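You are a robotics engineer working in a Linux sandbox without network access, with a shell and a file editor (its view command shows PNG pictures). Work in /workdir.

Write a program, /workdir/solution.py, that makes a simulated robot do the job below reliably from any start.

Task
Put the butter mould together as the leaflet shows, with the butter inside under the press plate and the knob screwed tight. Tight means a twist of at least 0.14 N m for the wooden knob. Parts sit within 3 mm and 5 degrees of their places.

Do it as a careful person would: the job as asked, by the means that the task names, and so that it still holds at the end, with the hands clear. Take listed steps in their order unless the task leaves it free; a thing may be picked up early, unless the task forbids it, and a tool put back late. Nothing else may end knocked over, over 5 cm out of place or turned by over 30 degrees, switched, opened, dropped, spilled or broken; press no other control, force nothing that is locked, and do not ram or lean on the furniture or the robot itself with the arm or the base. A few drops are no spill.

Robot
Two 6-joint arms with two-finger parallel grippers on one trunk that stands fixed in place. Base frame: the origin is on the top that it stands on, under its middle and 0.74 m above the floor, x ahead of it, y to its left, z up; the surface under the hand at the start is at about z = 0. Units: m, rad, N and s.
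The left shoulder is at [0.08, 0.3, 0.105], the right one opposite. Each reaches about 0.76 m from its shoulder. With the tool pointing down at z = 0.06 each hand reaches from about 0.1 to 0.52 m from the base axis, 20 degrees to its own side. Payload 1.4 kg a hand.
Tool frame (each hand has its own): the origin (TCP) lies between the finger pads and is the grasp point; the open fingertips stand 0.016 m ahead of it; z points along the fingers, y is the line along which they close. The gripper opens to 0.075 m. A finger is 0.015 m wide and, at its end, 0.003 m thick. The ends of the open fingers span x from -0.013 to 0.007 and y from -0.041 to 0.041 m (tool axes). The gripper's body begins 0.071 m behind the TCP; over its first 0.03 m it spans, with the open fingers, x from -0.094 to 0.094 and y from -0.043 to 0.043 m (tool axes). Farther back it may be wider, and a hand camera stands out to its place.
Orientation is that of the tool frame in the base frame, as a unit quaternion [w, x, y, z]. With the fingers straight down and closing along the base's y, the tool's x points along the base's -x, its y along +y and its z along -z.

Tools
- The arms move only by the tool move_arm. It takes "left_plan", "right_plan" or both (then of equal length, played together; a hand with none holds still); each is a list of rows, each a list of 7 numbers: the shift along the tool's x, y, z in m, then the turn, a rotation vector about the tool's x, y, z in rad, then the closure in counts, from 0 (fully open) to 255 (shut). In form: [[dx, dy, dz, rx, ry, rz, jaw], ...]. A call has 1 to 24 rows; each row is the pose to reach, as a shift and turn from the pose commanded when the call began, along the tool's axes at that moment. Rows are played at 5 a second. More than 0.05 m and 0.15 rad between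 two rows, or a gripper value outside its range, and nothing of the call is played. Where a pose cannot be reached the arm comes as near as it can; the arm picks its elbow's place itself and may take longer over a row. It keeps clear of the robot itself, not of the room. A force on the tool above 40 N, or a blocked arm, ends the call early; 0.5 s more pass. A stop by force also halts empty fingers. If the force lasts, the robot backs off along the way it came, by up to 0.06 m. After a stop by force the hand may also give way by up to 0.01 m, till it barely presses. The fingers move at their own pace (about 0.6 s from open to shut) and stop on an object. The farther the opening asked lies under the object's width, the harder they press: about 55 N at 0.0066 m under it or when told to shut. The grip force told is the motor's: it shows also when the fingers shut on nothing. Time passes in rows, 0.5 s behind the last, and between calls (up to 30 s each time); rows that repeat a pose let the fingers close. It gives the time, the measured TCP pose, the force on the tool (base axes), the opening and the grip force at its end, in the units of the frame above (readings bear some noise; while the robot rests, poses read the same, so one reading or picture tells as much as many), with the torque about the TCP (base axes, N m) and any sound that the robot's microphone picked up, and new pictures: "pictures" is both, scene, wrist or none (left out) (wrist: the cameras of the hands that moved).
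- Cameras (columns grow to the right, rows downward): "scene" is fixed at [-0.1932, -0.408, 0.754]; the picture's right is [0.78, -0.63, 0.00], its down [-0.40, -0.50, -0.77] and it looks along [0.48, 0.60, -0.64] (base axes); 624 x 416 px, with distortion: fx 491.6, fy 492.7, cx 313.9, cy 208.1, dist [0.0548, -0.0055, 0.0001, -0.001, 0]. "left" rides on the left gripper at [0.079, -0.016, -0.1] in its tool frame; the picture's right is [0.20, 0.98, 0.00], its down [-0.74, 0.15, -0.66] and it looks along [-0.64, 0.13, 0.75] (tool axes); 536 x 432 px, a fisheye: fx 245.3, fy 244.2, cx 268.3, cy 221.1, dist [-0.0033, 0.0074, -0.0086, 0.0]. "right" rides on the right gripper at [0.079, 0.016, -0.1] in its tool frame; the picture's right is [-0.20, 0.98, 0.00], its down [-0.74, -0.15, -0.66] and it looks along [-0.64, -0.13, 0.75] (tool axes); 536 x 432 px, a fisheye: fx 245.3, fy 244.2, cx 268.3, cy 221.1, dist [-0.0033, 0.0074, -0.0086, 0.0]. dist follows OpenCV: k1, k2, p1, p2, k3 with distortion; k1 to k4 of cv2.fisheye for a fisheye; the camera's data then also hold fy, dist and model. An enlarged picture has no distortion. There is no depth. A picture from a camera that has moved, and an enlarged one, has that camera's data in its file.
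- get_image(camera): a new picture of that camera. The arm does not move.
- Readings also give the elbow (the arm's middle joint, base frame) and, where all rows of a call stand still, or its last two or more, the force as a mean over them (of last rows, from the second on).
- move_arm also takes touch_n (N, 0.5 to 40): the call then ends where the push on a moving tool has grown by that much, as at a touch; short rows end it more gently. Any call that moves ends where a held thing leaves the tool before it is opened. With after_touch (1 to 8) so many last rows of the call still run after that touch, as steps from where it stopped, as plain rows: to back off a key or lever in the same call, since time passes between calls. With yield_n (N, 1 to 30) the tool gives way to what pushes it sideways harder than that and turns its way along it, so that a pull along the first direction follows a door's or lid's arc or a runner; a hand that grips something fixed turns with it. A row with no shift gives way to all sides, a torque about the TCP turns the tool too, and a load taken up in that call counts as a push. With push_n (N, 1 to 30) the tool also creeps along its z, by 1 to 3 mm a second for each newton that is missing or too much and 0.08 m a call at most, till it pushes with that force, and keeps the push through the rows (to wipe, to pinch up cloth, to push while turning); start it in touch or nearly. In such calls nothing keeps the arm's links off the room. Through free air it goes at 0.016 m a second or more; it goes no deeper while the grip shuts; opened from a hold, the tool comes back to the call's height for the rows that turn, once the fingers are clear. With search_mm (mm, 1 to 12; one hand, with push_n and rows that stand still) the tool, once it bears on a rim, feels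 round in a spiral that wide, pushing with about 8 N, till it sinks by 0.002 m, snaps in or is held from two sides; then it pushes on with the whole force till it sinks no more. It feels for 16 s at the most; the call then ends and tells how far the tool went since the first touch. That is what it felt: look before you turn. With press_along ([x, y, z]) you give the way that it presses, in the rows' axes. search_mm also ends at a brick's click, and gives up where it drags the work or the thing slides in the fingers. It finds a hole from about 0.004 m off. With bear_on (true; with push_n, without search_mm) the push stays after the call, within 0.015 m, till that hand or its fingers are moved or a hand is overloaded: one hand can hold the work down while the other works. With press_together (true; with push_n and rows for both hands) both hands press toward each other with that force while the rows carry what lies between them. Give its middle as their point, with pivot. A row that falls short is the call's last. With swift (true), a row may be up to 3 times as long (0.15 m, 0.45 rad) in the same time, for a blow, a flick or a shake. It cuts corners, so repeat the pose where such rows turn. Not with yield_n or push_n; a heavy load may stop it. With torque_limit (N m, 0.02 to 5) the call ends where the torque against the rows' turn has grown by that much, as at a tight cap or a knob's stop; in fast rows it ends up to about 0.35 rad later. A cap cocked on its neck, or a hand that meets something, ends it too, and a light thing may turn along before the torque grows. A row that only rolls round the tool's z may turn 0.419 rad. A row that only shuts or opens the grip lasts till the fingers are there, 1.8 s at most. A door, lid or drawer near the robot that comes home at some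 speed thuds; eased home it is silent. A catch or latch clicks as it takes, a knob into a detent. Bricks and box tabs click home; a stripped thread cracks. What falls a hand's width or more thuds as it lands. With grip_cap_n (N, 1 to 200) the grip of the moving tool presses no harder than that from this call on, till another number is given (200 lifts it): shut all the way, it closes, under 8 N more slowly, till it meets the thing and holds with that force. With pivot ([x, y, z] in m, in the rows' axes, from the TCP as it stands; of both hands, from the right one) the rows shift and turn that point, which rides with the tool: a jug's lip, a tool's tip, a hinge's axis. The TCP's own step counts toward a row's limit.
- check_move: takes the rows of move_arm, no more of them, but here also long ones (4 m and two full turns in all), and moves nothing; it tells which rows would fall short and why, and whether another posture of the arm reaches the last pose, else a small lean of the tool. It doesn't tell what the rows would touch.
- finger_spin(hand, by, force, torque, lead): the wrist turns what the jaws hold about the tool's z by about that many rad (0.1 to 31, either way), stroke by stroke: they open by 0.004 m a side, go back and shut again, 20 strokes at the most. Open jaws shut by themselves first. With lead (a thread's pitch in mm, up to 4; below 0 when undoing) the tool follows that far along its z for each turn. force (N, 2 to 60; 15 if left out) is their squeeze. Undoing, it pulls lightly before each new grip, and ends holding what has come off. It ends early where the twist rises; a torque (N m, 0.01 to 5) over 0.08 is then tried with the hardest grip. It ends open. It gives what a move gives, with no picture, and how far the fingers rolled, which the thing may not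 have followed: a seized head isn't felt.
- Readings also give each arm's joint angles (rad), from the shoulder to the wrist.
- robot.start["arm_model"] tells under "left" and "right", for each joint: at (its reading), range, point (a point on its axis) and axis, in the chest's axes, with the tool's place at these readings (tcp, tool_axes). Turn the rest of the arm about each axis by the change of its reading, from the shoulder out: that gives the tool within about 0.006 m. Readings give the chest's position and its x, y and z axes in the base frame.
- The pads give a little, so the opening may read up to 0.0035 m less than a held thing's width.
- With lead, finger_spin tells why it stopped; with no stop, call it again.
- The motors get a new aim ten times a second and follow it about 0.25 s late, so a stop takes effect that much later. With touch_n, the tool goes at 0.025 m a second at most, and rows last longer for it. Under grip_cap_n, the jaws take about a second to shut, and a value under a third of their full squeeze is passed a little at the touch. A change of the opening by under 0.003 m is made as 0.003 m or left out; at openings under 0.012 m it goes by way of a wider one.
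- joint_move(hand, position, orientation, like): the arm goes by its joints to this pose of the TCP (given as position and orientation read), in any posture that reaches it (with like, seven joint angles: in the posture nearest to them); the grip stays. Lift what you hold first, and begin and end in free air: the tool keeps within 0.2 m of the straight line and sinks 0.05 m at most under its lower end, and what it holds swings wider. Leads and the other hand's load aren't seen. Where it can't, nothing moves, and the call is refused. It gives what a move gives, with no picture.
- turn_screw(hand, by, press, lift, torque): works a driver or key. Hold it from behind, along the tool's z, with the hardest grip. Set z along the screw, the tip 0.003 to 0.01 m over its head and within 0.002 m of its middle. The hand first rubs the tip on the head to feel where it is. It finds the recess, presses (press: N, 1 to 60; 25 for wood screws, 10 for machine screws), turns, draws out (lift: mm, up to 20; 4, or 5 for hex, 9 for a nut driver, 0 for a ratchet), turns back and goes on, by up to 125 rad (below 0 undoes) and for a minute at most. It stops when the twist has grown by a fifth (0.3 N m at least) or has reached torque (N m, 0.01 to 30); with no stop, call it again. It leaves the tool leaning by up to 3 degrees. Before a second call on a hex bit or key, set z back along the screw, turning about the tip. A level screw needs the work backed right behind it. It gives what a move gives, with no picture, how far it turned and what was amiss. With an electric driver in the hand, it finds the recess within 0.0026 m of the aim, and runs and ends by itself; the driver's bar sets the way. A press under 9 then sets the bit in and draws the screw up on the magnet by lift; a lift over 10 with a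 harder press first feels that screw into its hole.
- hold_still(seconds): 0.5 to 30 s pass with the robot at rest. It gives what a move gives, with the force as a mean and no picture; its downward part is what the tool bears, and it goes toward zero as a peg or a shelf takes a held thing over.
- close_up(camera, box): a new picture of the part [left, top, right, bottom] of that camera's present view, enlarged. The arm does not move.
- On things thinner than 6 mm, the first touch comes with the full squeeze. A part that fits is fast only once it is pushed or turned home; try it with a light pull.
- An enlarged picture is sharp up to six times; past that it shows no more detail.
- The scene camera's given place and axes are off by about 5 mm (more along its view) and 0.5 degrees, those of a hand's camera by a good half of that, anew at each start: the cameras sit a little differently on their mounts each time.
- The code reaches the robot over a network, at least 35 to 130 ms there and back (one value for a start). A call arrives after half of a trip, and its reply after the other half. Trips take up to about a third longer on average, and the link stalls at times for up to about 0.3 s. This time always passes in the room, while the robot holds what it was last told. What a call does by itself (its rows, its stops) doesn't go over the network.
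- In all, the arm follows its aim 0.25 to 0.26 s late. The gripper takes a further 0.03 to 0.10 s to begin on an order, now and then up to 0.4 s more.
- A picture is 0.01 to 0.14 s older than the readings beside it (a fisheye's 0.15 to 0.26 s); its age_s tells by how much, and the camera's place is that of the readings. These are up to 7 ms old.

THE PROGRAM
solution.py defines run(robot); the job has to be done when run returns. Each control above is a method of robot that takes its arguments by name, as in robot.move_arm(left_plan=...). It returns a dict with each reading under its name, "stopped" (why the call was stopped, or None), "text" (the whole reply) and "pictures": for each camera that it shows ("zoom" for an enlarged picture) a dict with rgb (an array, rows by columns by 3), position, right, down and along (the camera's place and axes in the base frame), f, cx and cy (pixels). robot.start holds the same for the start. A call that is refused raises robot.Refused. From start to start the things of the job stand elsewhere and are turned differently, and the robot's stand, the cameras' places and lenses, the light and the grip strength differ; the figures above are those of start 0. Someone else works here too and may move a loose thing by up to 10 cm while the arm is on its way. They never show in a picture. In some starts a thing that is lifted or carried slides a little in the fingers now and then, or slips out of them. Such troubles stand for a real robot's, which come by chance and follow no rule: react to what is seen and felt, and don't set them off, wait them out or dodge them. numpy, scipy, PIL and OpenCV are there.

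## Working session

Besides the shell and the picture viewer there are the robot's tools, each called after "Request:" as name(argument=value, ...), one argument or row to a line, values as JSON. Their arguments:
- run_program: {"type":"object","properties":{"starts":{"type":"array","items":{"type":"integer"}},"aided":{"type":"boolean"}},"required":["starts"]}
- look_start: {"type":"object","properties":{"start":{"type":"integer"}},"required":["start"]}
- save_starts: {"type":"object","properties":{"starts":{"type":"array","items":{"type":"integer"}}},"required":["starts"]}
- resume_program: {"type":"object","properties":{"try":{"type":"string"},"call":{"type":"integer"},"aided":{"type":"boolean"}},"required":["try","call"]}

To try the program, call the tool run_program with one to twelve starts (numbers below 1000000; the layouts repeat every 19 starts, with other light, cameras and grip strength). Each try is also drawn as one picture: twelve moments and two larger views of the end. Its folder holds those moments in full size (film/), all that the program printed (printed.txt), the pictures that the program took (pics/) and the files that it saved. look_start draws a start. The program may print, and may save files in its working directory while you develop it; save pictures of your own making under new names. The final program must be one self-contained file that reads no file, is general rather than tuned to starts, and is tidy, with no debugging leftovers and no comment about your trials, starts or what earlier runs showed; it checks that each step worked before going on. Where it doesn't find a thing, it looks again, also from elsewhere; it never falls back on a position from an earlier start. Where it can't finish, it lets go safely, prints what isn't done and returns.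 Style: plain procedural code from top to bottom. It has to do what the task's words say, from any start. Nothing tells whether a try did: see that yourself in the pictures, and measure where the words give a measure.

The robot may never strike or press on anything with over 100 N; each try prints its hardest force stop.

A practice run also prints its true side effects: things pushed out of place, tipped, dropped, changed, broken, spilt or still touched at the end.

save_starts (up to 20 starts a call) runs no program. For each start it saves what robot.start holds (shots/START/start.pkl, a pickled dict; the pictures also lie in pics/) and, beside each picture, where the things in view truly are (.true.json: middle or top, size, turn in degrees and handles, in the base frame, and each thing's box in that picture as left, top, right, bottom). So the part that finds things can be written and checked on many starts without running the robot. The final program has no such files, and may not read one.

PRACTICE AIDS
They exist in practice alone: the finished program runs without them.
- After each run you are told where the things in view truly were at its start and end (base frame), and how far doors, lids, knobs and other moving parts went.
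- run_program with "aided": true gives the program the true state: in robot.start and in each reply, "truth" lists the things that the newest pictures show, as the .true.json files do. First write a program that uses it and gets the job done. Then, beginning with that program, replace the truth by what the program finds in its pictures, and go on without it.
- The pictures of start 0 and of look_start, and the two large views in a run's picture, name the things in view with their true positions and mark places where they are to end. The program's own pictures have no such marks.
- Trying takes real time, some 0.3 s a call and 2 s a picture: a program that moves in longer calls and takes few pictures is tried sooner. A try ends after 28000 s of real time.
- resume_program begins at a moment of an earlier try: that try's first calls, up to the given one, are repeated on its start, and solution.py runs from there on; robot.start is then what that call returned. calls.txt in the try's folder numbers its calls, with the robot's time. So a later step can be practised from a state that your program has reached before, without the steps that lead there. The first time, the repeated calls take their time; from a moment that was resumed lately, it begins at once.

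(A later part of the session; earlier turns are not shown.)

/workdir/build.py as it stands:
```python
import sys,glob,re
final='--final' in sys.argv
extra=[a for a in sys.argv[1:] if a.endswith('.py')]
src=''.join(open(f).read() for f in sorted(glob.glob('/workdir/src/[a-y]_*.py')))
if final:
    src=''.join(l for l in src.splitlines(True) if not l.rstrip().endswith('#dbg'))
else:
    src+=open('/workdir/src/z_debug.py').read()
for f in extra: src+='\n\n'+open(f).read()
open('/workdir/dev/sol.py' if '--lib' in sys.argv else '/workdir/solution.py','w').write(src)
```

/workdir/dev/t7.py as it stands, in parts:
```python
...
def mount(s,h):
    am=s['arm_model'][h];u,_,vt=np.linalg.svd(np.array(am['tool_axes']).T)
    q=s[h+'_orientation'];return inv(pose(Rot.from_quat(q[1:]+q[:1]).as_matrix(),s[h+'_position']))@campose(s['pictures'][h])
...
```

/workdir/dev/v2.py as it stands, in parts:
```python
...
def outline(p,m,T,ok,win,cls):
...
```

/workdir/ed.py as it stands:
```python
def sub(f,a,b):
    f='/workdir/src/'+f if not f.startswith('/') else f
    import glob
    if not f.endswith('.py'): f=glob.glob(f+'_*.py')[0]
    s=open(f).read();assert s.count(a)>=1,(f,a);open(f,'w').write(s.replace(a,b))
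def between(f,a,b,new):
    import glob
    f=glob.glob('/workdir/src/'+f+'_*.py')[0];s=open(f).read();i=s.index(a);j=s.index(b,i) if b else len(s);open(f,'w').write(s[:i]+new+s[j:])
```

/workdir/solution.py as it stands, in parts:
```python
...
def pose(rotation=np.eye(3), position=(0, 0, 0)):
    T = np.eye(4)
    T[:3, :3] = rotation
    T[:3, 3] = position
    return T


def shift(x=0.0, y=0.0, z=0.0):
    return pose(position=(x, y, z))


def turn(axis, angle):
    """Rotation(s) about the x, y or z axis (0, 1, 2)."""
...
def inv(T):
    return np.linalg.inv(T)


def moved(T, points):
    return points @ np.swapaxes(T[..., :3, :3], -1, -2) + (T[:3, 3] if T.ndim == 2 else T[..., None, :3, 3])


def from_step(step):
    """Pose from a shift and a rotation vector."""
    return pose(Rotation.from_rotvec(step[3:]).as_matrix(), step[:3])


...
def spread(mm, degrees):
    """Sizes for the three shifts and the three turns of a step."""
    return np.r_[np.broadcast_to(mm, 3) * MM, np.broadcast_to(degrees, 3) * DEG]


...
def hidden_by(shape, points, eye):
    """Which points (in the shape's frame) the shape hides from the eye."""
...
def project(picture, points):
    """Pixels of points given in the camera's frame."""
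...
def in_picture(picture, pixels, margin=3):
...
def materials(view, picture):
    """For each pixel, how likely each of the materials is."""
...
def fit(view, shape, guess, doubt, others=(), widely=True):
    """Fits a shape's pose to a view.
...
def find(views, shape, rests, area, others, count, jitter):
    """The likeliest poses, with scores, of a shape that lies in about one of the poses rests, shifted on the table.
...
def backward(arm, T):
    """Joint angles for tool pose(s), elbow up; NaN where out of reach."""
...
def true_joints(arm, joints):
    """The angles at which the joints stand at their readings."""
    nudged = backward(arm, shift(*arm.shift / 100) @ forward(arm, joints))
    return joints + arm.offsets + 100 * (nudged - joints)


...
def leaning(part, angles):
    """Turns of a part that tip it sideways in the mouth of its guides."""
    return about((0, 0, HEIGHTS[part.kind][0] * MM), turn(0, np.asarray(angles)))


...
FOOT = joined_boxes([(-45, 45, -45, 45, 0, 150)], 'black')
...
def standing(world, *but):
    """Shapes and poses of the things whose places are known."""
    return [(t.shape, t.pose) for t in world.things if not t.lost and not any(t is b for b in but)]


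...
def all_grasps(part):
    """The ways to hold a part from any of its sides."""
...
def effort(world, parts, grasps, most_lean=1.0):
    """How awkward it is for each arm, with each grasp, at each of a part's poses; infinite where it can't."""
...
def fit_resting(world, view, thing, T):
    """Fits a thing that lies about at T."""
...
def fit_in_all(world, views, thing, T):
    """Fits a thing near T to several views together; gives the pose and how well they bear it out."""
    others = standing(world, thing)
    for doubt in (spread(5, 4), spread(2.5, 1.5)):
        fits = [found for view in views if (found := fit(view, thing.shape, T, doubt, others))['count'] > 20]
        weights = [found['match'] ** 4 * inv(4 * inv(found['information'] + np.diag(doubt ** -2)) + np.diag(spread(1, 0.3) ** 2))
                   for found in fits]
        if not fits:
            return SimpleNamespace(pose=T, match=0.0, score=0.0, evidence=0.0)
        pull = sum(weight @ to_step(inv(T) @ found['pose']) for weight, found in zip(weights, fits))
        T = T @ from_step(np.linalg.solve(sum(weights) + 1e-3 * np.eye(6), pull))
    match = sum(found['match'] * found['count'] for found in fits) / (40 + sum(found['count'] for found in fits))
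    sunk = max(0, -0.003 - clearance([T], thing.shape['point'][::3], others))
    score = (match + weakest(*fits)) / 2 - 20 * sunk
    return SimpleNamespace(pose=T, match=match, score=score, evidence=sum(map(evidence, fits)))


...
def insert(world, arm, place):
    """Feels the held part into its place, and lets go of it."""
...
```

```bash
cd /workdir && cat src/a_shapes.py src/b_vision.py
```

```text
"""Puts the butter mould together: sides, ends, clamps, butter, press plate, knob.

Every part has an edge model that is fitted to the hand cameras' pictures.  A first
look round finds the parts and calibrates both arms.  Each part is then picked up,
lined up with its place by sight, felt home, and checked before the next one.
Poses are 4 x 4 matrices in the base frame, in metres; shapes are given in millimetres.
"""
import itertools
from types import SimpleNamespace

import cv2
import numpy as np
from scipy.linalg import eigh
from scipy.optimize import least_squares
from scipy.spatial import ConvexHull
from scipy.spatial.transform import Rotation

MM = 1e-3
DEG = np.pi / 180
HANDS = ('left', 'right')
RANDOM = np.random.default_rng(0)


class Trouble(Exception):
    """A step did not work out; the text says why."""


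# ---------------------------------------------------------------- poses

def pose(rotation=np.eye(3), position=(0, 0, 0)):
    T = np.eye(4)
    T[:3, :3] = rotation
    T[:3, 3] = position
    return T


def shift(x=0.0, y=0.0, z=0.0):
    return pose(position=(x, y, z))


def turn(axis, angle):
    """Rotation(s) about the x, y or z axis (0, 1, 2)."""
    T = np.tile(np.eye(4), np.shape(angle) + (1, 1))
    i, j = (axis + 1) % 3, (axis + 2) % 3
    T[..., i, i] = T[..., j, j] = np.cos(angle)
    T[..., j, i] = np.sin(angle)
    T[..., i, j] = -np.sin(angle)
    return T


def flat(x, y, z, yaw):
    """Upright pose(s) at a place, turned by yaw."""
    x, y, z, yaw = np.broadcast_arrays(x, y, z, yaw)
    T = turn(2, yaw)
    T[..., :3, 3] = np.stack([x, y, z], -1)
    return T


def inv(T):
    return np.linalg.inv(T)


def moved(T, points):
    return points @ np.swapaxes(T[..., :3, :3], -1, -2) + (T[:3, 3] if T.ndim == 2 else T[..., None, :3, 3])


def from_step(step):
    """Pose from a shift and a rotation vector."""
    return pose(Rotation.from_rotvec(step[3:]).as_matrix(), step[:3])


def to_step(T):
    return np.r_[T[:3, 3], Rotation.from_matrix(T[:3, :3]).as_rotvec()]


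def about(point, T):
    """The motion T carried out about a point instead of the origin."""
    return shift(*point) @ T @ shift(*-np.asarray(point))


def unit(v):
    return v / (np.linalg.norm(v, axis=-1, keepdims=True) + 1e-12)


def yaw_of(T):
    return np.arctan2(T[1, 0] - T[0, 1], T[0, 0] + T[1, 1])


def spread(mm, degrees):
    """Sizes for the three shifts and the three turns of a step."""
    return np.r_[np.broadcast_to(mm, 3) * MM, np.broadcast_to(degrees, 3) * DEG]


QUARTER_TURNS = np.array([pose(R) for R in Rotation.create_group('O').as_matrix().round()])


# ---------------------------------------------------------------- shapes
# A shape holds samples of its edges (point, direction, the normals of the two faces
# that meet there, length, colour, the radius it is rounded to) and the convex pieces that it is made of.

# Mean and spread of each material: log brightness, log red/green, log green/blue,
# all taken against the table top's own.
COLOURS = {
    'table': ((-0.1, 0.0, 0.0), (0.4, 0.03, 0.04)),
    'wood': ((0.0, 0.1, 0.2), (0.45, 0.05, 0.065)),
    'walnut': ((-0.7, 0.15, 0.04), (0.45, 0.08, 0.1)),
    'red': ((-0.65, 0.78, -0.03), (0.5, 0.22, 0.12)),
    'yellow': ((0.3, -0.02, 0.47), (0.35, 0.05, 0.13)),
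    'slate': ((-0.5, -0.22, -0.23), (0.4, 0.045, 0.05)),
    'white': ((0.45, -0.11, -0.09), (0.3, 0.04, 0.06)),
    'black': ((-1.5, -0.18, -0.22), (0.4, 0.07, 0.09)),
}
COLOUR = {name: i for i, name in enumerate(COLOURS)}
EDGE_KEYS = ('point', 'along', 'face1', 'face2', 'length', 'smooth', 'colour', 'radius')


def make_shape(edges, pieces):
    shape = {key: np.array(values) for key, values in zip(EDGE_KEYS, zip(*edges))}
    shape['pieces'] = pieces
    return with_planes(shape)


def with_planes(shape):
    planes = [np.unique(ConvexHull(piece).equations.round(7), axis=0) for piece in shape['pieces']]
    shape['planes'] = np.vstack(planes)
    shape['first'] = np.cumsum([0] + [len(p) for p in planes[:-1]])
    shape['corners'] = np.vstack(shape['pieces'])
    shape['middle'] = (shape['corners'].min(0) + shape['corners'].max(0)) / 2
    return shape


def box_corners(box):
    return np.array(list(itertools.product(*np.reshape(box, (3, 2))))) * MM


def mirrored(x0, x1, y0, y1, z0, z1):
    """A box with its mirror images in x and y."""
    return list({(*sorted((a * x0, a * x1)), *sorted((b * y0, b * y1)), z0, z1)
                 for a in (1, -1) for b in (1, -1)})


def joined_boxes(boxes, colour, radius=0.8):
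    """The shape that some boxes (x0, x1, y0, y1, z0, z1) make together, with its outer edges rounded."""
    spans = np.reshape(boxes, (-1, 3, 2)).astype(float)
    grid = [np.unique(spans[:, axis]) for axis in range(3)]
    cells = np.stack(np.meshgrid(*[(g[1:] + g[:-1]) / 2 for g in grid], indexing='ij'), -1)[..., None, :]
    full = np.pad(((cells > spans[..., 0]) & (cells < spans[..., 1])).all(-1).any(-1), 1)
    edges = []
    for a in range(3):
        b, c = (a + 1) % 3, (a + 2) % 3
        for j, k in itertools.product(range(len(grid[b])), range(len(grid[c]))):
            round_line = full.transpose(a, b, c)[1:-1, j:j + 2, k:k + 2].reshape(-1, 4)
            i = 0
            for solid, stretch in itertools.groupby(map(tuple, round_line)):
                n = len(list(stretch))
                low, high = grid[a][i] + 0.7, grid[a][i + n] - 0.7
                i += n
                if sum(solid) in (1, 3):
                    out = np.array(solid, float) @ [[1, 1], [1, -1], [-1, 1], [-1, -1]]
                    count = max(1, round((high - low) / 1.5))
                    for s in low + (np.arange(count) + 0.5) * (high - low) / count:
                        point = np.roll([s, grid[b][j], grid[c][k]], a) * MM
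                        edges.append((point, np.eye(3)[a], np.eye(3)[b] * out[0], np.eye(3)[c] * out[1],
                                      (high - low) / count * MM, False, COLOUR[colour],
                                      radius * MM * (sum(solid) == 1)))
    return make_shape(edges, [box_corners(box) for box in boxes])


def turned(profile, rims, colour):
    """A shape of revolution about z from its (radius, height) profile; rims lists its sharp corners."""
    profile = np.array([(0, profile[0][1]), *profile, (0, profile[-1][1])]) * MM
    slopes = unit(np.diff(profile, axis=0))
    normals = [np.array([dz, 0, -dr]) for dr, dz in slopes]
    step = 6 * DEG
    edges = []
    for i in rims:
        radius, z = profile[i + 1]
        for R in turn(2, np.arange(60) * step)[:, :3, :3]:
            edges.append((R @ [radius, 0, z], R[:, 1], R @ normals[i], R @ normals[i + 1],
                          radius * step, False, COLOUR[colour], 0))
    pieces = []
    half = turn(2, step / 2)[:3, :3]
    for i in range(1, len(profile) - 2):
        length = np.linalg.norm(profile[i + 1] - profile[i])
        count = max(1, round(length / (2 * MM)))
        for R in turn(2, np.arange(60) * step)[:, :3, :3]:
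            for s in (np.arange(count) + 0.5) / count:
                radius, z = profile[i] + s * (profile[i + 1] - profile[i])
                edges.append((R @ [radius, 0, z], R @ [slopes[i, 0], 0, slopes[i, 1]], R @ half @ normals[i],
                              R @ half.T @ normals[i], length / count, True, COLOUR[colour], 0))
        pieces.append(np.array([R @ [radius, 0, z] for radius, z in profile[i:i + 2]
                                for R in turn(2, np.arange(12) * 30 * DEG)[:, :3, :3]]))
    return make_shape(edges, pieces)


def combined(members):
    """One rigid shape from (shape, pose) pairs."""
    shape = {key: np.concatenate([s[key] for s, _ in members]) for key in EDGE_KEYS[4:]}
    shape['point'] = np.vstack([moved(T, s['point']) for s, T in members])
    for key in ('along', 'face1', 'face2'):
        shape[key] = np.vstack([s[key] @ T[:3, :3].T for s, T in members])
    shape['pieces'] = [moved(T, piece) for s, T in members for piece in s['pieces']]
    return with_planes(shape)


def slotted_board(x, y, z, floor, slot_x, slot_y0, slot_y1, colour):
    """A board with two slots along x."""
    return joined_boxes([(-x, x, -y, y, 0, floor), (-x, x, -slot_y0, slot_y0, 0, z)]
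                        + mirrored(-x, x, slot_y1, y, 0, z) + mirrored(slot_x, x, -y, y, 0, z), colour)


# Each part's origin is the middle of its foot; x runs along it, the fingers close along y.
# A side has its grooves on the +y face.
SHAPES = {
    'base': slotted_board(120, 62, 22, 12, 100.4, 27.6, 42.4, 'wood'),
    'side holder': slotted_board(115, 55, 24, 10, 101, 22.1, 37.9, 'slate'),
    'end holder': slotted_board(45, 55, 24, 10, 33.6, 22.8, 37.2, 'slate'),
    'side': joined_boxes([(-100, 100, -7, 2, 0, 64), (-77.6, 77.6, -7, 2, 0, 70), (-59.6, 59.6, -7, 7, 0, 70)]
                         + mirrored(72.6, 100, -7, 7, 0, 64) + mirrored(72.6, 77.6, -7, 7, 0, 70)
                         + mirrored(93.2, 100, -7, 7, 0, 70), 'wood'),
    'end': joined_boxes([(-32.5, 32.5, -6, 6, 0, 60)], 'wood'),
    'clamp': joined_boxes([(-55, 55, -7, 7, 25, 40)] + mirrored(43, 55, -7, 7, 0, 40), 'walnut'),
    'butter': joined_boxes([(-56.3, 56.3, -24.2, 24.2, 0.8, 49.2)], 'yellow', 3),
    'plate': combined([(joined_boxes([(-59, 59, -27, 27, 0, 20)], 'wood', 0.5), np.eye(4)),
                       (turned([(4, 20), (4, 32)], (0, 1), 'yellow'), np.eye(4))]),
    'knob': turned([(13, 0), (12.5, 6), (9, 14), (16, 20), (16, 33), (12, 38)], (0, 3, 4, 5), 'red'),
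    'dish': joined_boxes([(-80, 80, -50, 50, 0, 4)], 'white'),
}
AT_GROOVE = abs(abs(SHAPES['side']['point'][:, 0]) - 0.0661) < 0.0067
SHAPES['grooves'] = SHAPES['side'] | {key: SHAPES['side'][key][AT_GROOVE] for key in EDGE_KEYS}
IN_HOLDER = (shift(0, -0.03, 0.01), shift(0, 0.03, 0.01))
for board in ('side', 'end'):
    SHAPES[board + 's'] = combined([(SHAPES[board + ' holder'], np.eye(4))] + [(SHAPES[board], T) for T in IN_HOLDER])


def hand_shape(width):
    """The fingers and the gripper's body in the tool frame, for an opening."""
    finger = np.array([(x, y, z) for xs, ys, z in (((-7, 6), (0, 3), 16), ((-15, 7), (0, 5.5), -4),
                                                   ((-62, 9), (0, 23), -54), ((-75, 9), (0, 24), -70))
                       for x in xs for y in ys]) * MM + (0, width / 2, 0)
    return with_planes({'pieces': [finger, finger * (1, -1, 1), box_corners((-85, 9, -48, 48, -100, -64))]})


def hidden_by(shape, points, eye):
    """Which points (in the shape's frame) the shape hides from the eye."""
    normals, offsets = shape['planes'][:, :3], shape['planes'][:, 3]
    height = points @ normals.T + offsets
    rate = (eye @ normals.T + offsets) - height
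    rate[np.abs(rate) < 1e-12] = 1e-12
    t = -height / rate
    enter = np.maximum.reduceat(np.where(rate < 0, t, 0), shape['first'], axis=1)
    leave = np.minimum.reduceat(np.where(rate > 0, t, 1), shape['first'], axis=1)
    return (np.maximum(enter, 0) < np.minimum(leave, 1)).any(1)


def gap_to(shape, points):
    """Roughly how far each point (in the shape's frame) lies outside the shape."""
    height = points @ shape['planes'][:, :3].T + shape['planes'][:, 3]
    return np.maximum.reduceat(height, shape['first'], axis=-1).min(-1)


# ---------------------------------------------------------------- pictures
# A view holds the pictures taken from one place (the whole one first, then enlarged
# ones), the camera's pose, and the shapes with poses that may hide things from it.

def camera_pose(picture):
    u, _, vt = np.linalg.svd(np.c_[picture['right'], picture['down'], picture['along']])
    return pose(u @ vt, picture['position'])


def project(picture, points):
    """Pixels of points given in the camera's frame."""
    x, y, z = points[..., 0], points[..., 1], points[..., 2]
    if picture.get('model') == 'fisheye':
        radius = np.hypot(x, y) + 1e-12
        angle = np.arctan2(radius, z)
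        scale = angle * np.polyval([*picture['dist'][::-1], 1], angle ** 2) / radius
        x, y = x * scale, y * scale
    else:
        x, y = x / np.maximum(z, 1e-3), y / np.maximum(z, 1e-3)
        if picture.get('model'):
            k1, k2, p1, p2, k3 = picture['dist']
            r2 = np.minimum(x * x + y * y, 2)
            scale = 1 + r2 * (k1 + r2 * (k2 + r2 * k3))
            x, y = x * scale + 2 * p1 * x * y + p2 * (r2 + 2 * x * x), y * scale + 2 * p2 * x * y + p1 * (r2 + 2 * y * y)
    return np.stack([picture['f'] * x + picture['cx'], picture.get('fy', picture['f']) * y + picture['cy']], -1)


def in_picture(picture, pixels, margin=3):
    rows, columns = picture['rgb'].shape[:2]
    u, v = pixels[..., 0], pixels[..., 1]
    inside = (u > margin) & (v > margin) & (u < columns - 1 - margin) & (v < rows - 1 - margin)
    if picture.get('model') == 'fisheye':
        inside &= np.hypot(u - picture['cx'], v - picture['cy']) < columns / 2 - 6 - margin
    return inside


def sample(image, pixels):
    pixels = pixels.astype(np.float32)
    return cv2.remap(image, pixels[..., 0], pixels[..., 1], cv2.INTER_LINEAR, borderMode=cv2.BORDER_REPLICATE)


def tints(picture):
    """Log brightness and the two log colour ratios of each pixel."""
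    light = np.log(cv2.GaussianBlur(picture['rgb'].astype(np.float32), (0, 0), 0.8) + 4)
    return np.dstack([light.mean(2), light[..., 0] - light[..., 1], light[..., 1] - light[..., 2]])


def table_tint(views):
    """The commonest warm tint on the work top, as these views of one camera show it."""
    spots = np.stack(np.meshgrid(np.arange(0.08, 0.58, 0.01), np.arange(-0.55, 0.7, 0.01), [0]), -1).reshape(-1, 3)
    seen = []
    for view in views:
        picture = view['pictures'][0]
        pixels = project(picture, moved(inv(view['camera']), spots))
        seen.append(sample(tints(picture), pixels[None, in_picture(picture, pixels)])[0])
    seen = np.vstack(seen)
    seen = seen[(seen[:, 1] > 0.04) & (seen[:, 0] > 3.3)]
    bins = np.arange(0, 0.6, 0.01)
    counts = cv2.GaussianBlur(np.histogram2d(seen[:, 1], seen[:, 2], [bins, bins])[0], (0, 0), 2)
    mode = bins[list(np.unravel_index(counts.argmax(), counts.shape))] + 0.005
    return np.median(seen[(np.abs(seen[:, 1:] - mode) < 0.04).all(1)], 0)


def materials(view, picture):
    """For each pixel, how likely each of the materials is."""
    if 'materials' not in picture:
        tint = tints(picture) - np.float32(view['arm'].table)
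        odds = np.array([(1 + cv2.transform(((tint - mean) / width) ** 2, np.ones((1, 3))) / 8) ** np.float32(-5.5)
                         / width.prod() for mean, width in np.float32(list(COLOURS.values()))])
        picture['materials'] = np.float16(odds / (odds.sum(0) + np.float32(1e-3)))
    return picture['materials']


def material_at(maps, colour, pixels):
    u = np.clip(pixels[..., 0] + 0.5, 0, maps.shape[2] - 1).astype(int)
    v = np.clip(pixels[..., 1] + 0.5, 0, maps.shape[1] - 1).astype(int)
    return np.float32(maps[colour, v, u])


def unhidden(view, points, others):
    """Which points (in the base frame) neither the hand nor the other things hide."""
    free = np.ones(len(points), bool)
    for shape, T in list(others) + view['screens']:
        back = inv(T)
        free[free] = ~hidden_by(shape, moved(back, points[free]), moved(back, view['camera'][:3, 3]))
    return free


# ---------------------------------------------------------------- fitting shapes to pictures

def edge_marks(view, pictures, shape, T, others, reach):
    """Looks across each visible edge of the shape, in the sharpest picture that shows it.

    Gives, for each sample, how a small step of the shape moves it across its edge (in
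    pixels), and the offsets and strengths of the picture's edges within reach pixels.
    """
    in_camera = inv(view['camera']) @ T
    to_eye = inv(in_camera)[:3, 3] - shape['point']
    facing1, facing2 = (to_eye * shape['face1']).sum(1), (to_eye * shape['face2']).sum(1)
    front1, front2 = facing1 > 0, facing2 > 0
    index = np.nonzero(np.where(shape['smooth'], front1 != front2, front1 | front2))[0]
    bulge = unit(shape['face1'] * abs(facing2)[:, None] + shape['face2'] * abs(facing1)[:, None])
    rounded = shape['point'] + shape['radius'][:, None] * (bulge - shape['face1'] - shape['face2'])
    points = moved(in_camera, rounded[index])
    ahead = points + 1e-4 * shape['along'][index] @ in_camera[:3, :3].T
    best, scale = np.full(len(index), -1), np.zeros(len(index))
    for k, picture in enumerate(pictures):
        pixels = project(picture, points)
        stretch = np.linalg.norm(project(picture, ahead) - pixels, axis=1) / 1e-4
        better = in_picture(picture, pixels) & (points[:, 2] > 0.01) & (stretch > scale)
        best[better], scale[better] = k, stretch[better]
    travel = np.cumsum(scale * shape['length'][index])
    spacing = max(4.0, travel[-1] / 900)
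    used = (best >= 0) & (np.diff(travel // spacing, prepend=0) > 0)
    outward = shape['face1'][index] + shape['face2'][index]
    used[used] = unhidden(view, moved(T, shape['point'][index] + 1e-4 * outward)[used], [(shape, T), *others])
    marks = []
    for k, picture in enumerate(pictures):
        mine = used & (best == k)
        if not mine.any():
            continue
        i = index[mine]
        pixels = project(picture, points[mine])
        slope = np.stack([project(picture, points[mine] + 1e-5 * axis) - pixels for axis in in_camera[:3, :3].T], -1) / 1e-5
        tangent = unit(np.einsum('nij,nj->ni', slope, shape['along'][i]))
        normal = np.c_[-tangent[:, 1], tangent[:, 0]]
        normal *= np.where(np.einsum('ni,nij,nj->n', normal, slope, outward[mine]) < 0, -1, 1)[:, None]
        across = np.einsum('ni,nij->nj', normal, slope)
        offsets = np.arange(-reach - 4, reach + 4.1, 0.5)
        line = pixels[:, None] + offsets[:, None] * normal[:, None]
        if 'light' not in picture:
            picture['light'] = np.log(cv2.GaussianBlur(picture['rgb'].astype(np.float32), (0, 0), 0.6) + 12)
        light = sum(sample(picture['light'], line + s * tangent[:, None]) for s in (-2.2, -0.7, 0.7, 2.2)) / 4
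        change = np.linalg.norm(light[:, 9:-7] - light[:, 7:-9], axis=-1)
        before, middle, after = change[:, :-2], change[:, 1:-1], change[:, 2:]
        floor = 0.035 ** 2 + (4 * np.percentile(change, 25)) ** 2
        own = material_at(materials(view, picture), shape['colour'][i][:, None], line)
        sums = np.cumsum(own, axis=1)
        inside, outside = (sums[:, 7:-11] - sums[:, 1:-17]) / 6, (sums[:, 16:-2] - sums[:, 10:-8]) / 6
        outline = (front1 != front2)[i][:, None]
        strength = middle ** 2 / (middle ** 2 + floor) * (middle >= before) * (middle > after)
        weight = strength * np.where(outline, 0.15 + 0.35 * inside + 0.5 * inside * (1 - outside), 0.15 + 0.35 * inside)
        place = offsets[9:-9] + 0.25 * (before - after) / np.minimum(before - 2 * middle + after, -1e-9)
        top = np.argsort(-weight, axis=1)[:, :5]
        marks.append((np.c_[across, np.cross(shape['point'][i], across)],
                      *(np.take_along_axis(a, top, 1) for a in (place, weight, strength * (0.3 + 0.7 * inside)))))
    return [np.vstack(part) for part in zip(*marks)]


def converge(marks, steps, prior, origin, blurs):
    """Draws each trial step toward the nearest edges; gives the steps, their scores and information."""
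    across, place, weight, _ = marks
    for blur in blurs:
        miss = place - (steps @ across.T)[..., None]
        match = weight * np.exp(-0.5 * (miss / blur) ** 2)
        share = match / (match.sum(-1, keepdims=True) + 0.12)
        noise = 2 * max(blur, 0.8) ** 2
        information = (across.T * share.sum(-1)[:, None]) @ across / noise
        pull = (share * miss).sum(-1) @ across / noise + (origin - steps) @ prior
        steps = steps + np.linalg.solve(information + prior, pull[..., None])[..., 0]
    scores = match.max(-1).sum(-1) - 0.5 * ((steps - origin) @ prior * (steps - origin)).sum(-1)
    return steps, scores, information


def fit(view, shape, guess, doubt, others=(), widely=True):
    """Fits a shape's pose to a view.

    doubt is how far the guess may be off: three shifts and three turns along the shape's
    own axes.  Gives the pose, the share of its edges that the pictures bear out, the
    number of edge samples, the information that they give, and the ways that they face.
    """
    prior = np.diag(doubt ** -2)
    T = guess
    whole, every = view['pictures'][:1], view['pictures']
    rounds = [(whole, 18, 2.5), (whole, 7, 1.2)] * widely + [(whole, 3, 0)]
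    rounds += [(every, 12, 2), (every, 5, 0)] * (len(every) > 1) + [(every, 5, 0)]
    for pictures, reach, blur in rounds:
        marks = edge_marks(view, pictures, shape, T, others, reach)
        if not marks or len(marks[0]) < 15:
            return {'pose': guess, 'match': 0.0, 'count': 0, 'ways': np.zeros((2, 3, 3))}
        across, place, weight, strength = marks
        origin = to_step(inv(T) @ guess)
        steps = np.zeros((1, 6))
        if blur:
            width = np.linalg.cholesky(inv(prior + across.T @ across / len(across) / (0.45 * reach) ** 2))
            steps = np.r_[steps, RANDOM.normal(size=(700, 6)) @ width.T * RANDOM.uniform(0.2, 1, (700, 1))]
            miss = np.float32(place[::2]) - np.float32(steps @ across[::2].T)[..., None]
            scores = (np.float32(weight[::2]) / (1 + (miss / np.float32(blur)) ** 2)).max(-1).sum(-1)
            steps = steps[np.r_[0, np.argsort(-scores)[:15]]]
        blurs = [b for b in (3, 2.5, 2, 1.6) if b <= 1.4 * blur] + [1.4, 1.2, 1, 0.9, 0.8, 0.8]
        steps, scores, information = converge(marks, steps, prior, origin, blurs)
        best = scores.argmax()
        T = T @ from_step(steps[best])
    miss = place - (across @ steps[best])[:, None]
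    match = (strength * np.exp(-0.5 * (miss / 1.2) ** 2)).max(1)
    ways = unit(across[:, :3])
    return {'pose': T, 'match': match.mean(), 'count': len(across), 'information': information[best],
            'ways': np.array([ways.T * match @ ways, ways.T @ ways])}


def weakest(*fits):
    """The match that some fits have in the direction in which their edges bear the shape out least."""
    borne, asked = sum(found['ways'] for found in fits)
    return eigh(borne, asked + 0.5 * np.eye(3), eigvals_only=True)[0]


def evidence(found):
    """How many more of a fit's edge samples are borne out than chance would bear out."""
    return (found['match'] - 0.25) * found['count']


def outline_maps(view, others):
    """Blurred materials of the view's whole picture, and where the hand and the other things leave it clear."""
    picture = view['pictures'][0]
    clear = in_picture(picture, np.stack(np.indices(picture['rgb'].shape[:2])[::-1], -1)).astype(np.uint8)
    for shape, T in view['screens'] + list(others):
        for piece in shape['pieces']:
            points = moved(inv(view['camera']) @ T, piece[::len(piece) // 17 + 1])
            mixed = (points[:, None] + np.linspace(0, 1, 5)[:, None, None, None] * (points - points[:, None])).reshape(-1, 3)
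            pixels = project(picture, mixed[mixed[:, 2] > 0])
            if len(pixels):
                cv2.fillConvexPoly(clear, cv2.convexHull(np.clip(pixels, -2000, 2000).astype(np.int32)), 0)
    return np.array([cv2.GaussianBlur(np.float32(m), (0, 0), 1.2) for m in materials(view, picture)] + [clear], np.float16)


def outline_scores(views, shape, poses, depth):
    """How well the shape's colour fills its outline, and ends there, at each of the poses."""
    sharp = np.nonzero(~shape['smooth'])[0]
    travel = np.cumsum(shape['length'][sharp])
    i = sharp[np.searchsorted(travel, (np.arange(130) + 0.5) / 130 * travel[-1])]
    point, along, face1, face2, colour = (shape[key][i] for key in ('point', 'along', 'face1', 'face2', 'colour'))
    gained, seen, most = np.zeros((3, len(poses)))
    for view, maps in views:
        picture = view['pictures'][0]
        in_camera = inv(view['camera']) @ poses
        to_eye = inv(in_camera)[:, None, :3, 3] - point
        h, s = np.nonzero(((to_eye * face1).sum(-1) > 0) != ((to_eye * face2).sum(-1) > 0))
        out = np.cross(along[s], unit(to_eye[h, s]))
        length = np.linalg.norm(out, axis=1)
        out = unit(out) * np.sign((out * (face1 + face2)[s]).sum(1))[:, None] * depth
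        pair = project(picture, moved(in_camera[h], point[s, None] + out[:, None] * [[-1], [1]]))
        near = np.minimum(1, picture['f'] / 900 / np.linalg.norm(to_eye[h, s], axis=1)) ** 2
        clear = length * material_at(maps, -1, pair).min(1)
        inside, outside = material_at(maps, colour[s, None], pair).T
        paper = material_at(maps, COLOUR['white'], pair[:, 1]) * (colour[s] != COLOUR['yellow'])
        whole = np.bincount(h, length, len(poses)) + 1e-9
        gained += np.bincount(h, near * clear * (inside * (1 - paper) - outside), len(poses)) / whole
        seen += np.bincount(h, near * clear, len(poses)) / whole
        most = np.maximum(most, np.bincount(h, near, len(poses)) / (np.bincount(h, minlength=len(poses)) + 1e-9))
    return gained / np.maximum(seen, 0.6 * most + 1e-3)


def filled(views, shape, points):
    """How much of the shape's colour the views show at each set of points."""
    total, weight = np.zeros((2, len(points)))
    for view, maps in views:
        pixels = project(view['pictures'][0], moved(inv(view['camera']), points))
        clear = material_at(maps, -1, pixels)
        total += (sum(material_at(maps, colour, pixels) for colour in np.unique(shape['colour'])) * clear).sum(1)
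        weight += clear.sum(1)
    return total / np.maximum(weight, 0.5 * points.shape[1])


def find(views, shape, rests, area, others, count, jitter):
    """The likeliest poses, with scores, of a shape that lies in about one of the poses rests, shifted on the table.

    area is (x0, x1, y0, y1); jitter is how far the pose may lie from those tried.
    """
    views = [(view, outline_maps(view, others)) for view in views]
    spots = np.stack(np.meshgrid(np.arange(*area[:2], 0.007), np.arange(*area[2:], 0.007), [0]), -1).reshape(-1, 3)
    top = np.median(moved(rests, shape['corners'])[..., 2].max(1))
    spots = spots[filled(views, shape, spots[:, None] + np.linspace(0.1, 0.9, 5)[:, None] * (0, 0, top)) > 0.08]
    if not len(spots):
        return []
    middles = np.array([piece.mean(0) for piece in shape['pieces']])
    probes = shape['point'][::len(shape['point']) // 14 + 1]
    probes = moved(rests, 0.75 * probes + 0.25 * middles[np.linalg.norm(probes[:, None] - middles, axis=-1).argmin(1)])
    pairs = RANDOM.permutation(len(spots) * len(rests))[:200000]
    fills = np.concatenate([filled(views, shape, spots[some // len(rests), None] + probes[some % len(rests)])
                            for some in np.array_split(pairs, len(pairs) // 10000 + 1)])
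    where, how = np.divmod(pairs[np.argsort(-fills)[:1000 + 250 * count]], len(rests))
    poses = flat(*spots[where].T, 0) @ rests[how]
    scores = outline_scores(views, shape, poses, 0.006)
    found = []
    while len(found) < count and scores.max() > 0.1:
        T = poses[scores.argmax()]
        near = np.linalg.norm((poses - T)[:, :3] @ np.r_[shape['middle'], 1], axis=1) < 0.03
        scores[near & (poses[:, 2, :3] @ T[2, :3] > 0.9)] = 0
        for size in (1, 1, 0.7, 0.5, 0.3, 0.2):
            steps = RANDOM.normal(size=(40, 6)) * size * jitter
            tried = np.array([T] + [about(moved(T, shape['middle']), from_step(step)) @ T for step in steps])
            score = outline_scores(views, shape, tried, 0.003 + 0.002 * size)
            T = tried[score.argmax()]
        found.append((score.max(), T))
    return sorted(found, key=lambda pair: -pair[0])
```

```bash
cd /workdir && ls runs/078_start90/*insp_butter*.jpg && python3 -c "
from PIL import Image
import glob
Image.open(glob.glob('runs/078_start90/*insp_butter*.jpg')[0]).save('pics/t.png')" && python3 build.py --final && python3 dev/lint.py solution.py && wc solution.py && awk 'length>120{print FILENAME": "FNR": "length}' solution.py | wc -l
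```

```text
runs/078_start90/v052_insp_butter.jpg
dups ['x']
unused ['run']
long []
 1904 12171 93306 solution.py
24
```

View /workdir/pics/t.png

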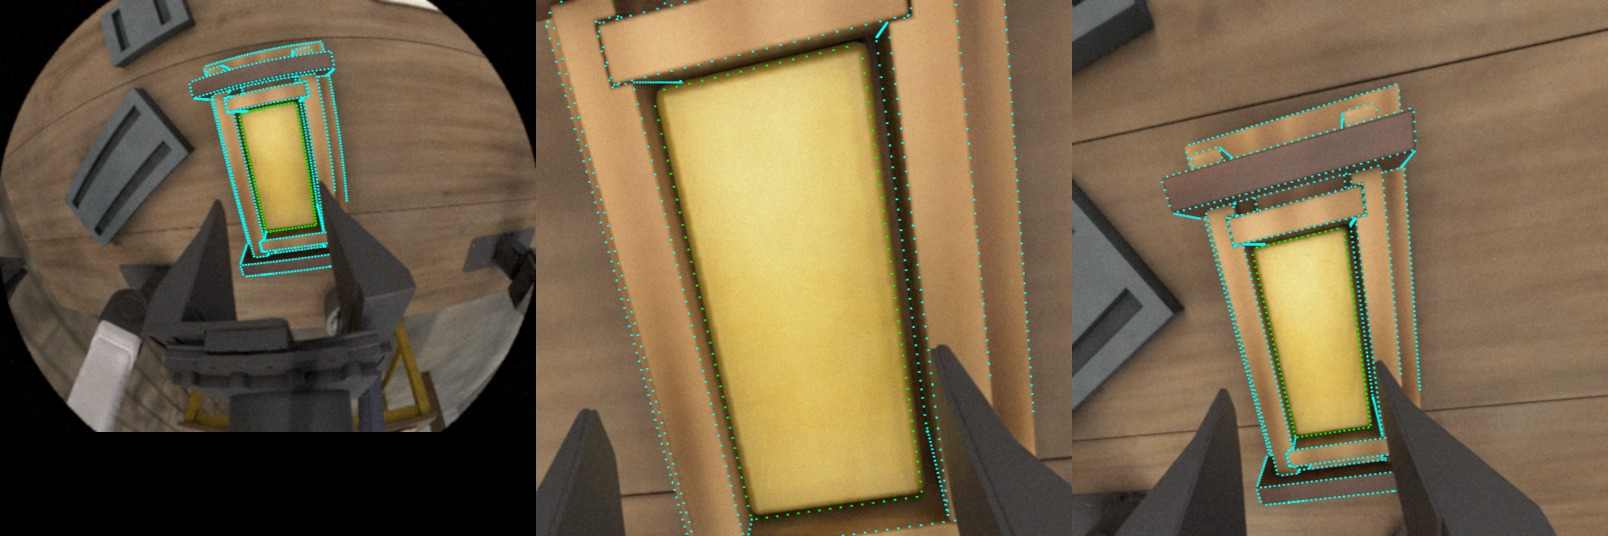

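```bash
cd /workdir && cp -r src src_ctx12 && awk 'length>120{print FNR": "$0}' solution.py; grep -n -i "start\b\|trial\|run[s ]\|earlier\|dbg\|pickle\|open(" solution.py | cut -c1-170; grep -n "print" solution.py
```

```text
285:             x, y = x * scale + 2 * p1 * x * y + p2 * (r2 + 2 * x * x), y * scale + 2 * p2 * x * y + p1 * (r2 + 2 * y * y)
385:         slope = np.stack([project(picture, points[mine] + 1e-5 * axis) - pixels for axis in in_camera[:3, :3].T], -1) / 1e-5
480:             mixed = (points[:, None] + np.linspace(0, 1, 5)[:, None, None, None] * (points - points[:, None])).reshape(-1, 3)
484:     return np.array([cv2.GaussianBlur(np.float32(m), (0, 0), 1.2) for m in materials(view, picture)] + [clear], np.float16)
634:         joints = np.clip(joints + np.nan_to_num(backward(arm, T) - true_joints(arm, joints)), rough - 0.05, rough + 0.05)
703: HEIGHTS = {'side': (10, 4, -5, 3.5), 'end': (60, 55.5, -5, 3.5), 'clamp': (27, 3.2, -4, 3.2), 'butter': (60, 58, 34, 10),
796:     return standing(world, *but) + [(FOOT, shift(x, y)) for x, y in [(0, 0), *(arm.points[0, :2] for arm in world.arms)]]
917:     """Those grasps that can take the part where it lies, each with its skew and opening, and their costs for each arm."""
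918:     grasps = [SimpleNamespace(**vars(g) | {'skew': g.pose @ turn(0, angle) @ inv(g.pose)}) for g in grasps for angle in skews]
919:     costs = effort(world, part.pose, [SimpleNamespace(pose=g.skew @ g.pose, hover=g.skew @ g.hover) for g in grasps])[..., 0]
938:         costs = np.minimum(*(effort(world, places, [SimpleNamespace(pose=low @ last, hover=high @ shift(z=0.005) @ first)
953:         cv2.fillConvexPoly(taken, cv2.convexHull((moved(T, shape['corners'])[:, 1::-1] * 500 + (400, 0)).astype(np.int32)), 0)
970:     seconds = [grasp for grasp in all_grasps(part) if grasp.pose[2, 2] < -0.72 and (grasp.hover - grasp.pose)[2, 3] > 0.01]
996:     return SimpleNamespace(arm=world.arms[a], grasp=grasps[g], place=None, second=seconds[s], meeting=meetings[where[index]])
1008:             return SimpleNamespace(arm=world.arms[index[0]], grasp=grasps[index[1]], place=places[index[2]], second=None)
1093:     """As follow, but a fading shake frees the joints of their friction, so that the sag that is left can be taken out."""
1383:     fits = [fit_resting(world, whole, thing, shift(*step * along) @ thing.pose) for step in (0, -0.02, 0.02, -0.04, 0.04)]
1410:         weights = [found['match'] ** 4 * inv(4 * inv(found['information'] + np.diag(doubt ** -2)) + np.diag(spread(1, 0.3) ** 2))
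1442:     poses = [T for masks in (others, same_colour) for _, T in find(views, thing.shape, rests, area, masks, 12, jitter)[:5]]
1446:     steps = [way * step for step in np.arange(0.02, 0.45 * np.ptp(thing.shape['corners'][:, 0]), 0.02) for way in (1, -1)]
1456:     best = max([found for found in alikes if found.score > best.score - 0.1] or [best], key=lambda found: found.evidence)
1469:             clear = in_picture(arm.lens, project(arm.lens, seen), 40) & ~hidden_by(hand, moved(inv(T), points), arm.mount[:3, 3])
1489:         if holder.kind == thing.kind + ' holder' and off[1, 1] > 0.95 and abs(moved(off, middle) - middle).max() < 0.005:
1583:     fits = [fit(view, part.shape, hand @ from_step(slide) @ inv(hand) @ guess, doubt, standing(world, part)) for slide in slides]
212:# Each part's origin is the middle of its foot; x runs along it, the fingers close along y.
412:    """Draws each trial step toward the nearest edges; gives the steps, their scores and information."""
575:def make_arm(start, hand):
577:    model = start['arm_model'][hand]
579:    points += start['chest position']
587:    tool = read_pose(start, hand)
588:    given_mount = inv(tool) @ camera_pose(start['pictures'][hand])
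591:                           offsets=np.zeros(6), shift=np.zeros(3), joints=at, width=start[hand + '_width'],
1625:def line_up(world, arm, place, start):
1626:    """Brings the held part to the start of its way in, by sight."""
1629:        goal = within_reach(world, arm, place, start)[0]
1893:    return SimpleNamespace(robot=robot, arms=[make_arm(robot.start, hand) for hand in HANDS], things=[],
1863:        print(f'Trouble: {trouble}.')
1904:    print('Not done: ' + ', '.join(undone) if undone else 'The mould is together and the knob is tight.')
```

```bash
cd /workdir && PYTHONPATH=. python3 - <<'E'
from ed import *
sub('b', "            x, y = x * scale + 2 * p1 * x * y + p2 * (r2 + 2 * x * x), y * scale + 2 * p2 * x * y + p1 * (r2 + 2 * y * y)\n",
"            x, y = (x * scale + 2 * p1 * x * y + p2 * (r2 + 2 * x * x),\n                    y * scale + 2 * p2 * x * y + p1 * (r2 + 2 * y * y))\n")
sub('b', "        slope = np.stack([project(picture, points[mine] + 1e-5 * axis) - pixels for axis in in_camera[:3, :3].T], -1) / 1e-5\n",
"        slope = np.stack([project(picture, points[mine] + 1e-5 * axis) - pixels\n                          for axis in in_camera[:3, :3].T], -1) / 1e-5\n")
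sub('b', "            mixed = (points[:, None] + np.linspace(0, 1, 5)[:, None, None, None] * (points - points[:, None])).reshape(-1, 3)\n",
"            shares = np.linspace(0, 1, 5)[:, None, None, None]\n            mixed = (points[:, None] + shares * (points - points[:, None])).reshape(-1, 3)\n")
sub('b', "    return np.array([cv2.GaussianBlur(np.float32(m), (0, 0), 1.2) for m in materials(view, picture)] + [clear], np.float16)\n",
"    blurred = [cv2.GaussianBlur(np.float32(material), (0, 0), 1.2) for material in materials(view, picture)]\n    return np.array(blurred + [clear], np.float16)\n")
sub('b', "Draws each trial step toward", "Draws each of some steps toward")
sub('c', "        joints = np.clip(joints + np.nan_to_num(backward(arm, T) - true_joints(arm, joints)), rough - 0.05, rough + 0.05)\n",
"        miss = np.nan_to_num(backward(arm, T) - true_joints(arm, joints))\n        joints = np.clip(joints + miss, rough - 0.05, rough + 0.05)\n")
sub('d', "'clamp': (27, 3.2, -4, 3.2), 'butter': (60, 58, 34, 10),\n           'plate'", "'clamp': (27, 3.2, -4, 3.2),\n           'butter': (60, 58, 34, 10), 'plate'")
sub('d', "    return standing(world, *but) + [(FOOT, shift(x, y)) for x, y in [(0, 0), *(arm.points[0, :2] for arm in world.arms)]]\n",
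"    feet = [(0, 0), *(arm.points[0, :2] for arm in world.arms)]\n    return standing(world, *but) + [(FOOT, shift(x, y)) for x, y in feet]\n")
sub('d', "Those grasps that can take the part where it lies, each with its skew and opening, and their costs for each arm.",
"The grasps that can take the part where it lies, with their skews and openings, and their costs for each arm.")
sub('d', """    grasps = [SimpleNamespace(**vars(g) | {'skew': g.pose @ turn(0, angle) @ inv(g.pose)}) for g in grasps for angle in skews]
    costs = effort(world, part.pose, [SimpleNamespace(pose=g.skew @ g.pose, hover=g.skew @ g.hover) for g in grasps])[..., 0]
""", """    grasps = [SimpleNamespace(**vars(g) | {'skew': g.pose @ turn(0, angle) @ inv(g.pose)})
              for g in grasps for angle in skews]
    skewed = [SimpleNamespace(pose=g.skew @ g.pose, hover=g.skew @ g.hover) for g in grasps]
    costs = effort(world, part.pose, skewed)[..., 0]
""")
sub('d', """        costs = np.minimum(*(effort(world, places, [SimpleNamespace(pose=low @ last, hover=high @ shift(z=0.005) @ first)
                                                    for last, first in ways])
                             for low, high in leaning(part, np.outer((lean, -lean), (0.6, 1)))))
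""", """        leant = [[SimpleNamespace(pose=low @ last, hover=high @ shift(z=0.005) @ first) for last, first in ways]
                 for low, high in leaning(part, np.outer((lean, -lean), (0.6, 1)))]
        costs = np.minimum(*(effort(world, places, each) for each in leant))
""")
sub('d', "        cv2.fillConvexPoly(taken, cv2.convexHull((moved(T, shape['corners'])[:, 1::-1] * 500 + (400, 0)).astype(np.int32)), 0)\n",
"        outline = moved(T, shape['corners'])[:, 1::-1] * 500 + (400, 0)\n        cv2.fillConvexPoly(taken, cv2.convexHull(outline.astype(np.int32)), 0)\n")
sub('d', "    seconds = [grasp for grasp in all_grasps(part) if grasp.pose[2, 2] < -0.72 and (grasp.hover - grasp.pose)[2, 3] > 0.01]\n",
"    seconds = [g for g in all_grasps(part) if g.pose[2, 2] < -0.72 and (g.hover - g.pose)[2, 3] > 0.01]\n")
sub('d', "    return SimpleNamespace(arm=world.arms[a], grasp=grasps[g], place=None, second=seconds[s], meeting=meetings[where[index]])\n",
"    return SimpleNamespace(arm=world.arms[a], grasp=grasps[g], place=None, second=seconds[s],\n                           meeting=meetings[where[index]])\n")
sub('d', "            return SimpleNamespace(arm=world.arms[index[0]], grasp=grasps[index[1]], place=places[index[2]], second=None)\n",
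"            a, g, k = index\n            return SimpleNamespace(arm=world.arms[a], grasp=grasps[g], place=places[k], second=None)\n")
sub('e', "As follow, but a fading shake frees the joints of their friction, so that the sag that is left can be taken out.",
"As follow, but a fading shake frees the joints of their friction, so that their sag can be taken out.")
sub('f', "    fits = [fit_resting(world, whole, thing, shift(*step * along) @ thing.pose) for step in (0, -0.02, 0.02, -0.04, 0.04)]\n",
"    fits = [fit_resting(world, whole, thing, shift(*step * along) @ thing.pose)\n            for step in (0, -0.02, 0.02, -0.04, 0.04)]\n")
sub('f', """        weights = [found['match'] ** 4 * inv(4 * inv(found['information'] + np.diag(doubt ** -2)) + np.diag(spread(1, 0.3) ** 2))
                   for found in fits]
        if not fits:
            return SimpleNamespace(pose=T, match=0.0, score=0.0, evidence=0.0)
""", """        if not fits:
            return SimpleNamespace(pose=T, match=0.0, score=0.0, evidence=0.0)
        prior, least = np.diag(doubt ** -2), np.diag(spread(1, 0.3) ** 2)
        weights = [found['match'] ** 4 * inv(4 * inv(found['information'] + prior) + least) for found in fits]
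""")
sub('f', "    poses = [T for masks in (others, same_colour) for _, T in find(views, thing.shape, rests, area, masks, 12, jitter)[:5]]\n",
"    poses = [T for masks in (others, same_colour)\n             for _, T in find(views, thing.shape, rests, area, masks, 12, jitter)[:5]]\n")
sub('f', "    steps = [way * step for step in np.arange(0.02, 0.45 * np.ptp(thing.shape['corners'][:, 0]), 0.02) for way in (1, -1)]\n",
"    length = np.ptp(thing.shape['corners'][:, 0])\n    steps = [way * step for step in np.arange(0.02, 0.45 * length, 0.02) for way in (1, -1)]\n")
sub('f', "    best = max([found for found in alikes if found.score > best.score - 0.1] or [best], key=lambda found: found.evidence)\n",
"    rivals = [found for found in alikes if found.score > best.score - 0.1]\n    best = max(rivals or [best], key=lambda found: found.evidence)\n")
sub('f', "            clear = in_picture(arm.lens, project(arm.lens, seen), 40) & ~hidden_by(hand, moved(inv(T), points), arm.mount[:3, 3])\n",
"            clear = in_picture(arm.lens, project(arm.lens, seen), 40)\n            clear &= ~hidden_by(hand, moved(inv(T), points), arm.mount[:3, 3])\n")
sub('f', """        if holder.kind == thing.kind + ' holder' and off[1, 1] > 0.95 and abs(moved(off, middle) - middle).max() < 0.005:
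""", """        in_slot = off[1, 1] > 0.95 and abs(moved(off, middle) - middle).max() < 0.005
        if in_slot and holder.kind == thing.kind + ' holder':
""")
sub('g', "    fits = [fit(view, part.shape, hand @ from_step(slide) @ inv(hand) @ guess, doubt, standing(world, part)) for slide in slides]\n",
"    fits = [fit(view, part.shape, hand @ from_step(slide) @ inv(hand) @ guess, doubt, standing(world, part))\n            for slide in slides]\n")
E
python3 build.py --final && python3 dev/lint.py solution.py && awk 'length>120{print FNR": "$0}' solution.py; python3 -c "
import sys; sys.path.insert(0,'/workdir'); import solution; print('ok')"; rm -rf __pycache__; sed -n 1375,1385p solution.py; cp solution.py final_v1.py
```

```text
dups ['x']
unused ['run']
long []
ok
    upward = abs(T[2, :3]) > 0.7
    if thing.floor is None:
        return fit(view, thing.shape, T, spread(np.where(upward, 0.3, 3), 2), standing(world, thing))
    doubt = spread(np.where(upward, 1.5, 3), np.where(upward, 1.3, 0.5))
    return fit(view, thing.shape, levelled(thing, T, thing.floor), doubt, standing(world, thing))


def refit(world, view, thing):
    """Corrects a thing's pose from a view; tells whether it is still there."""
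    found = fit_resting(world, view, thing, thing.pose)
    if found['match'] > SEEN:
```

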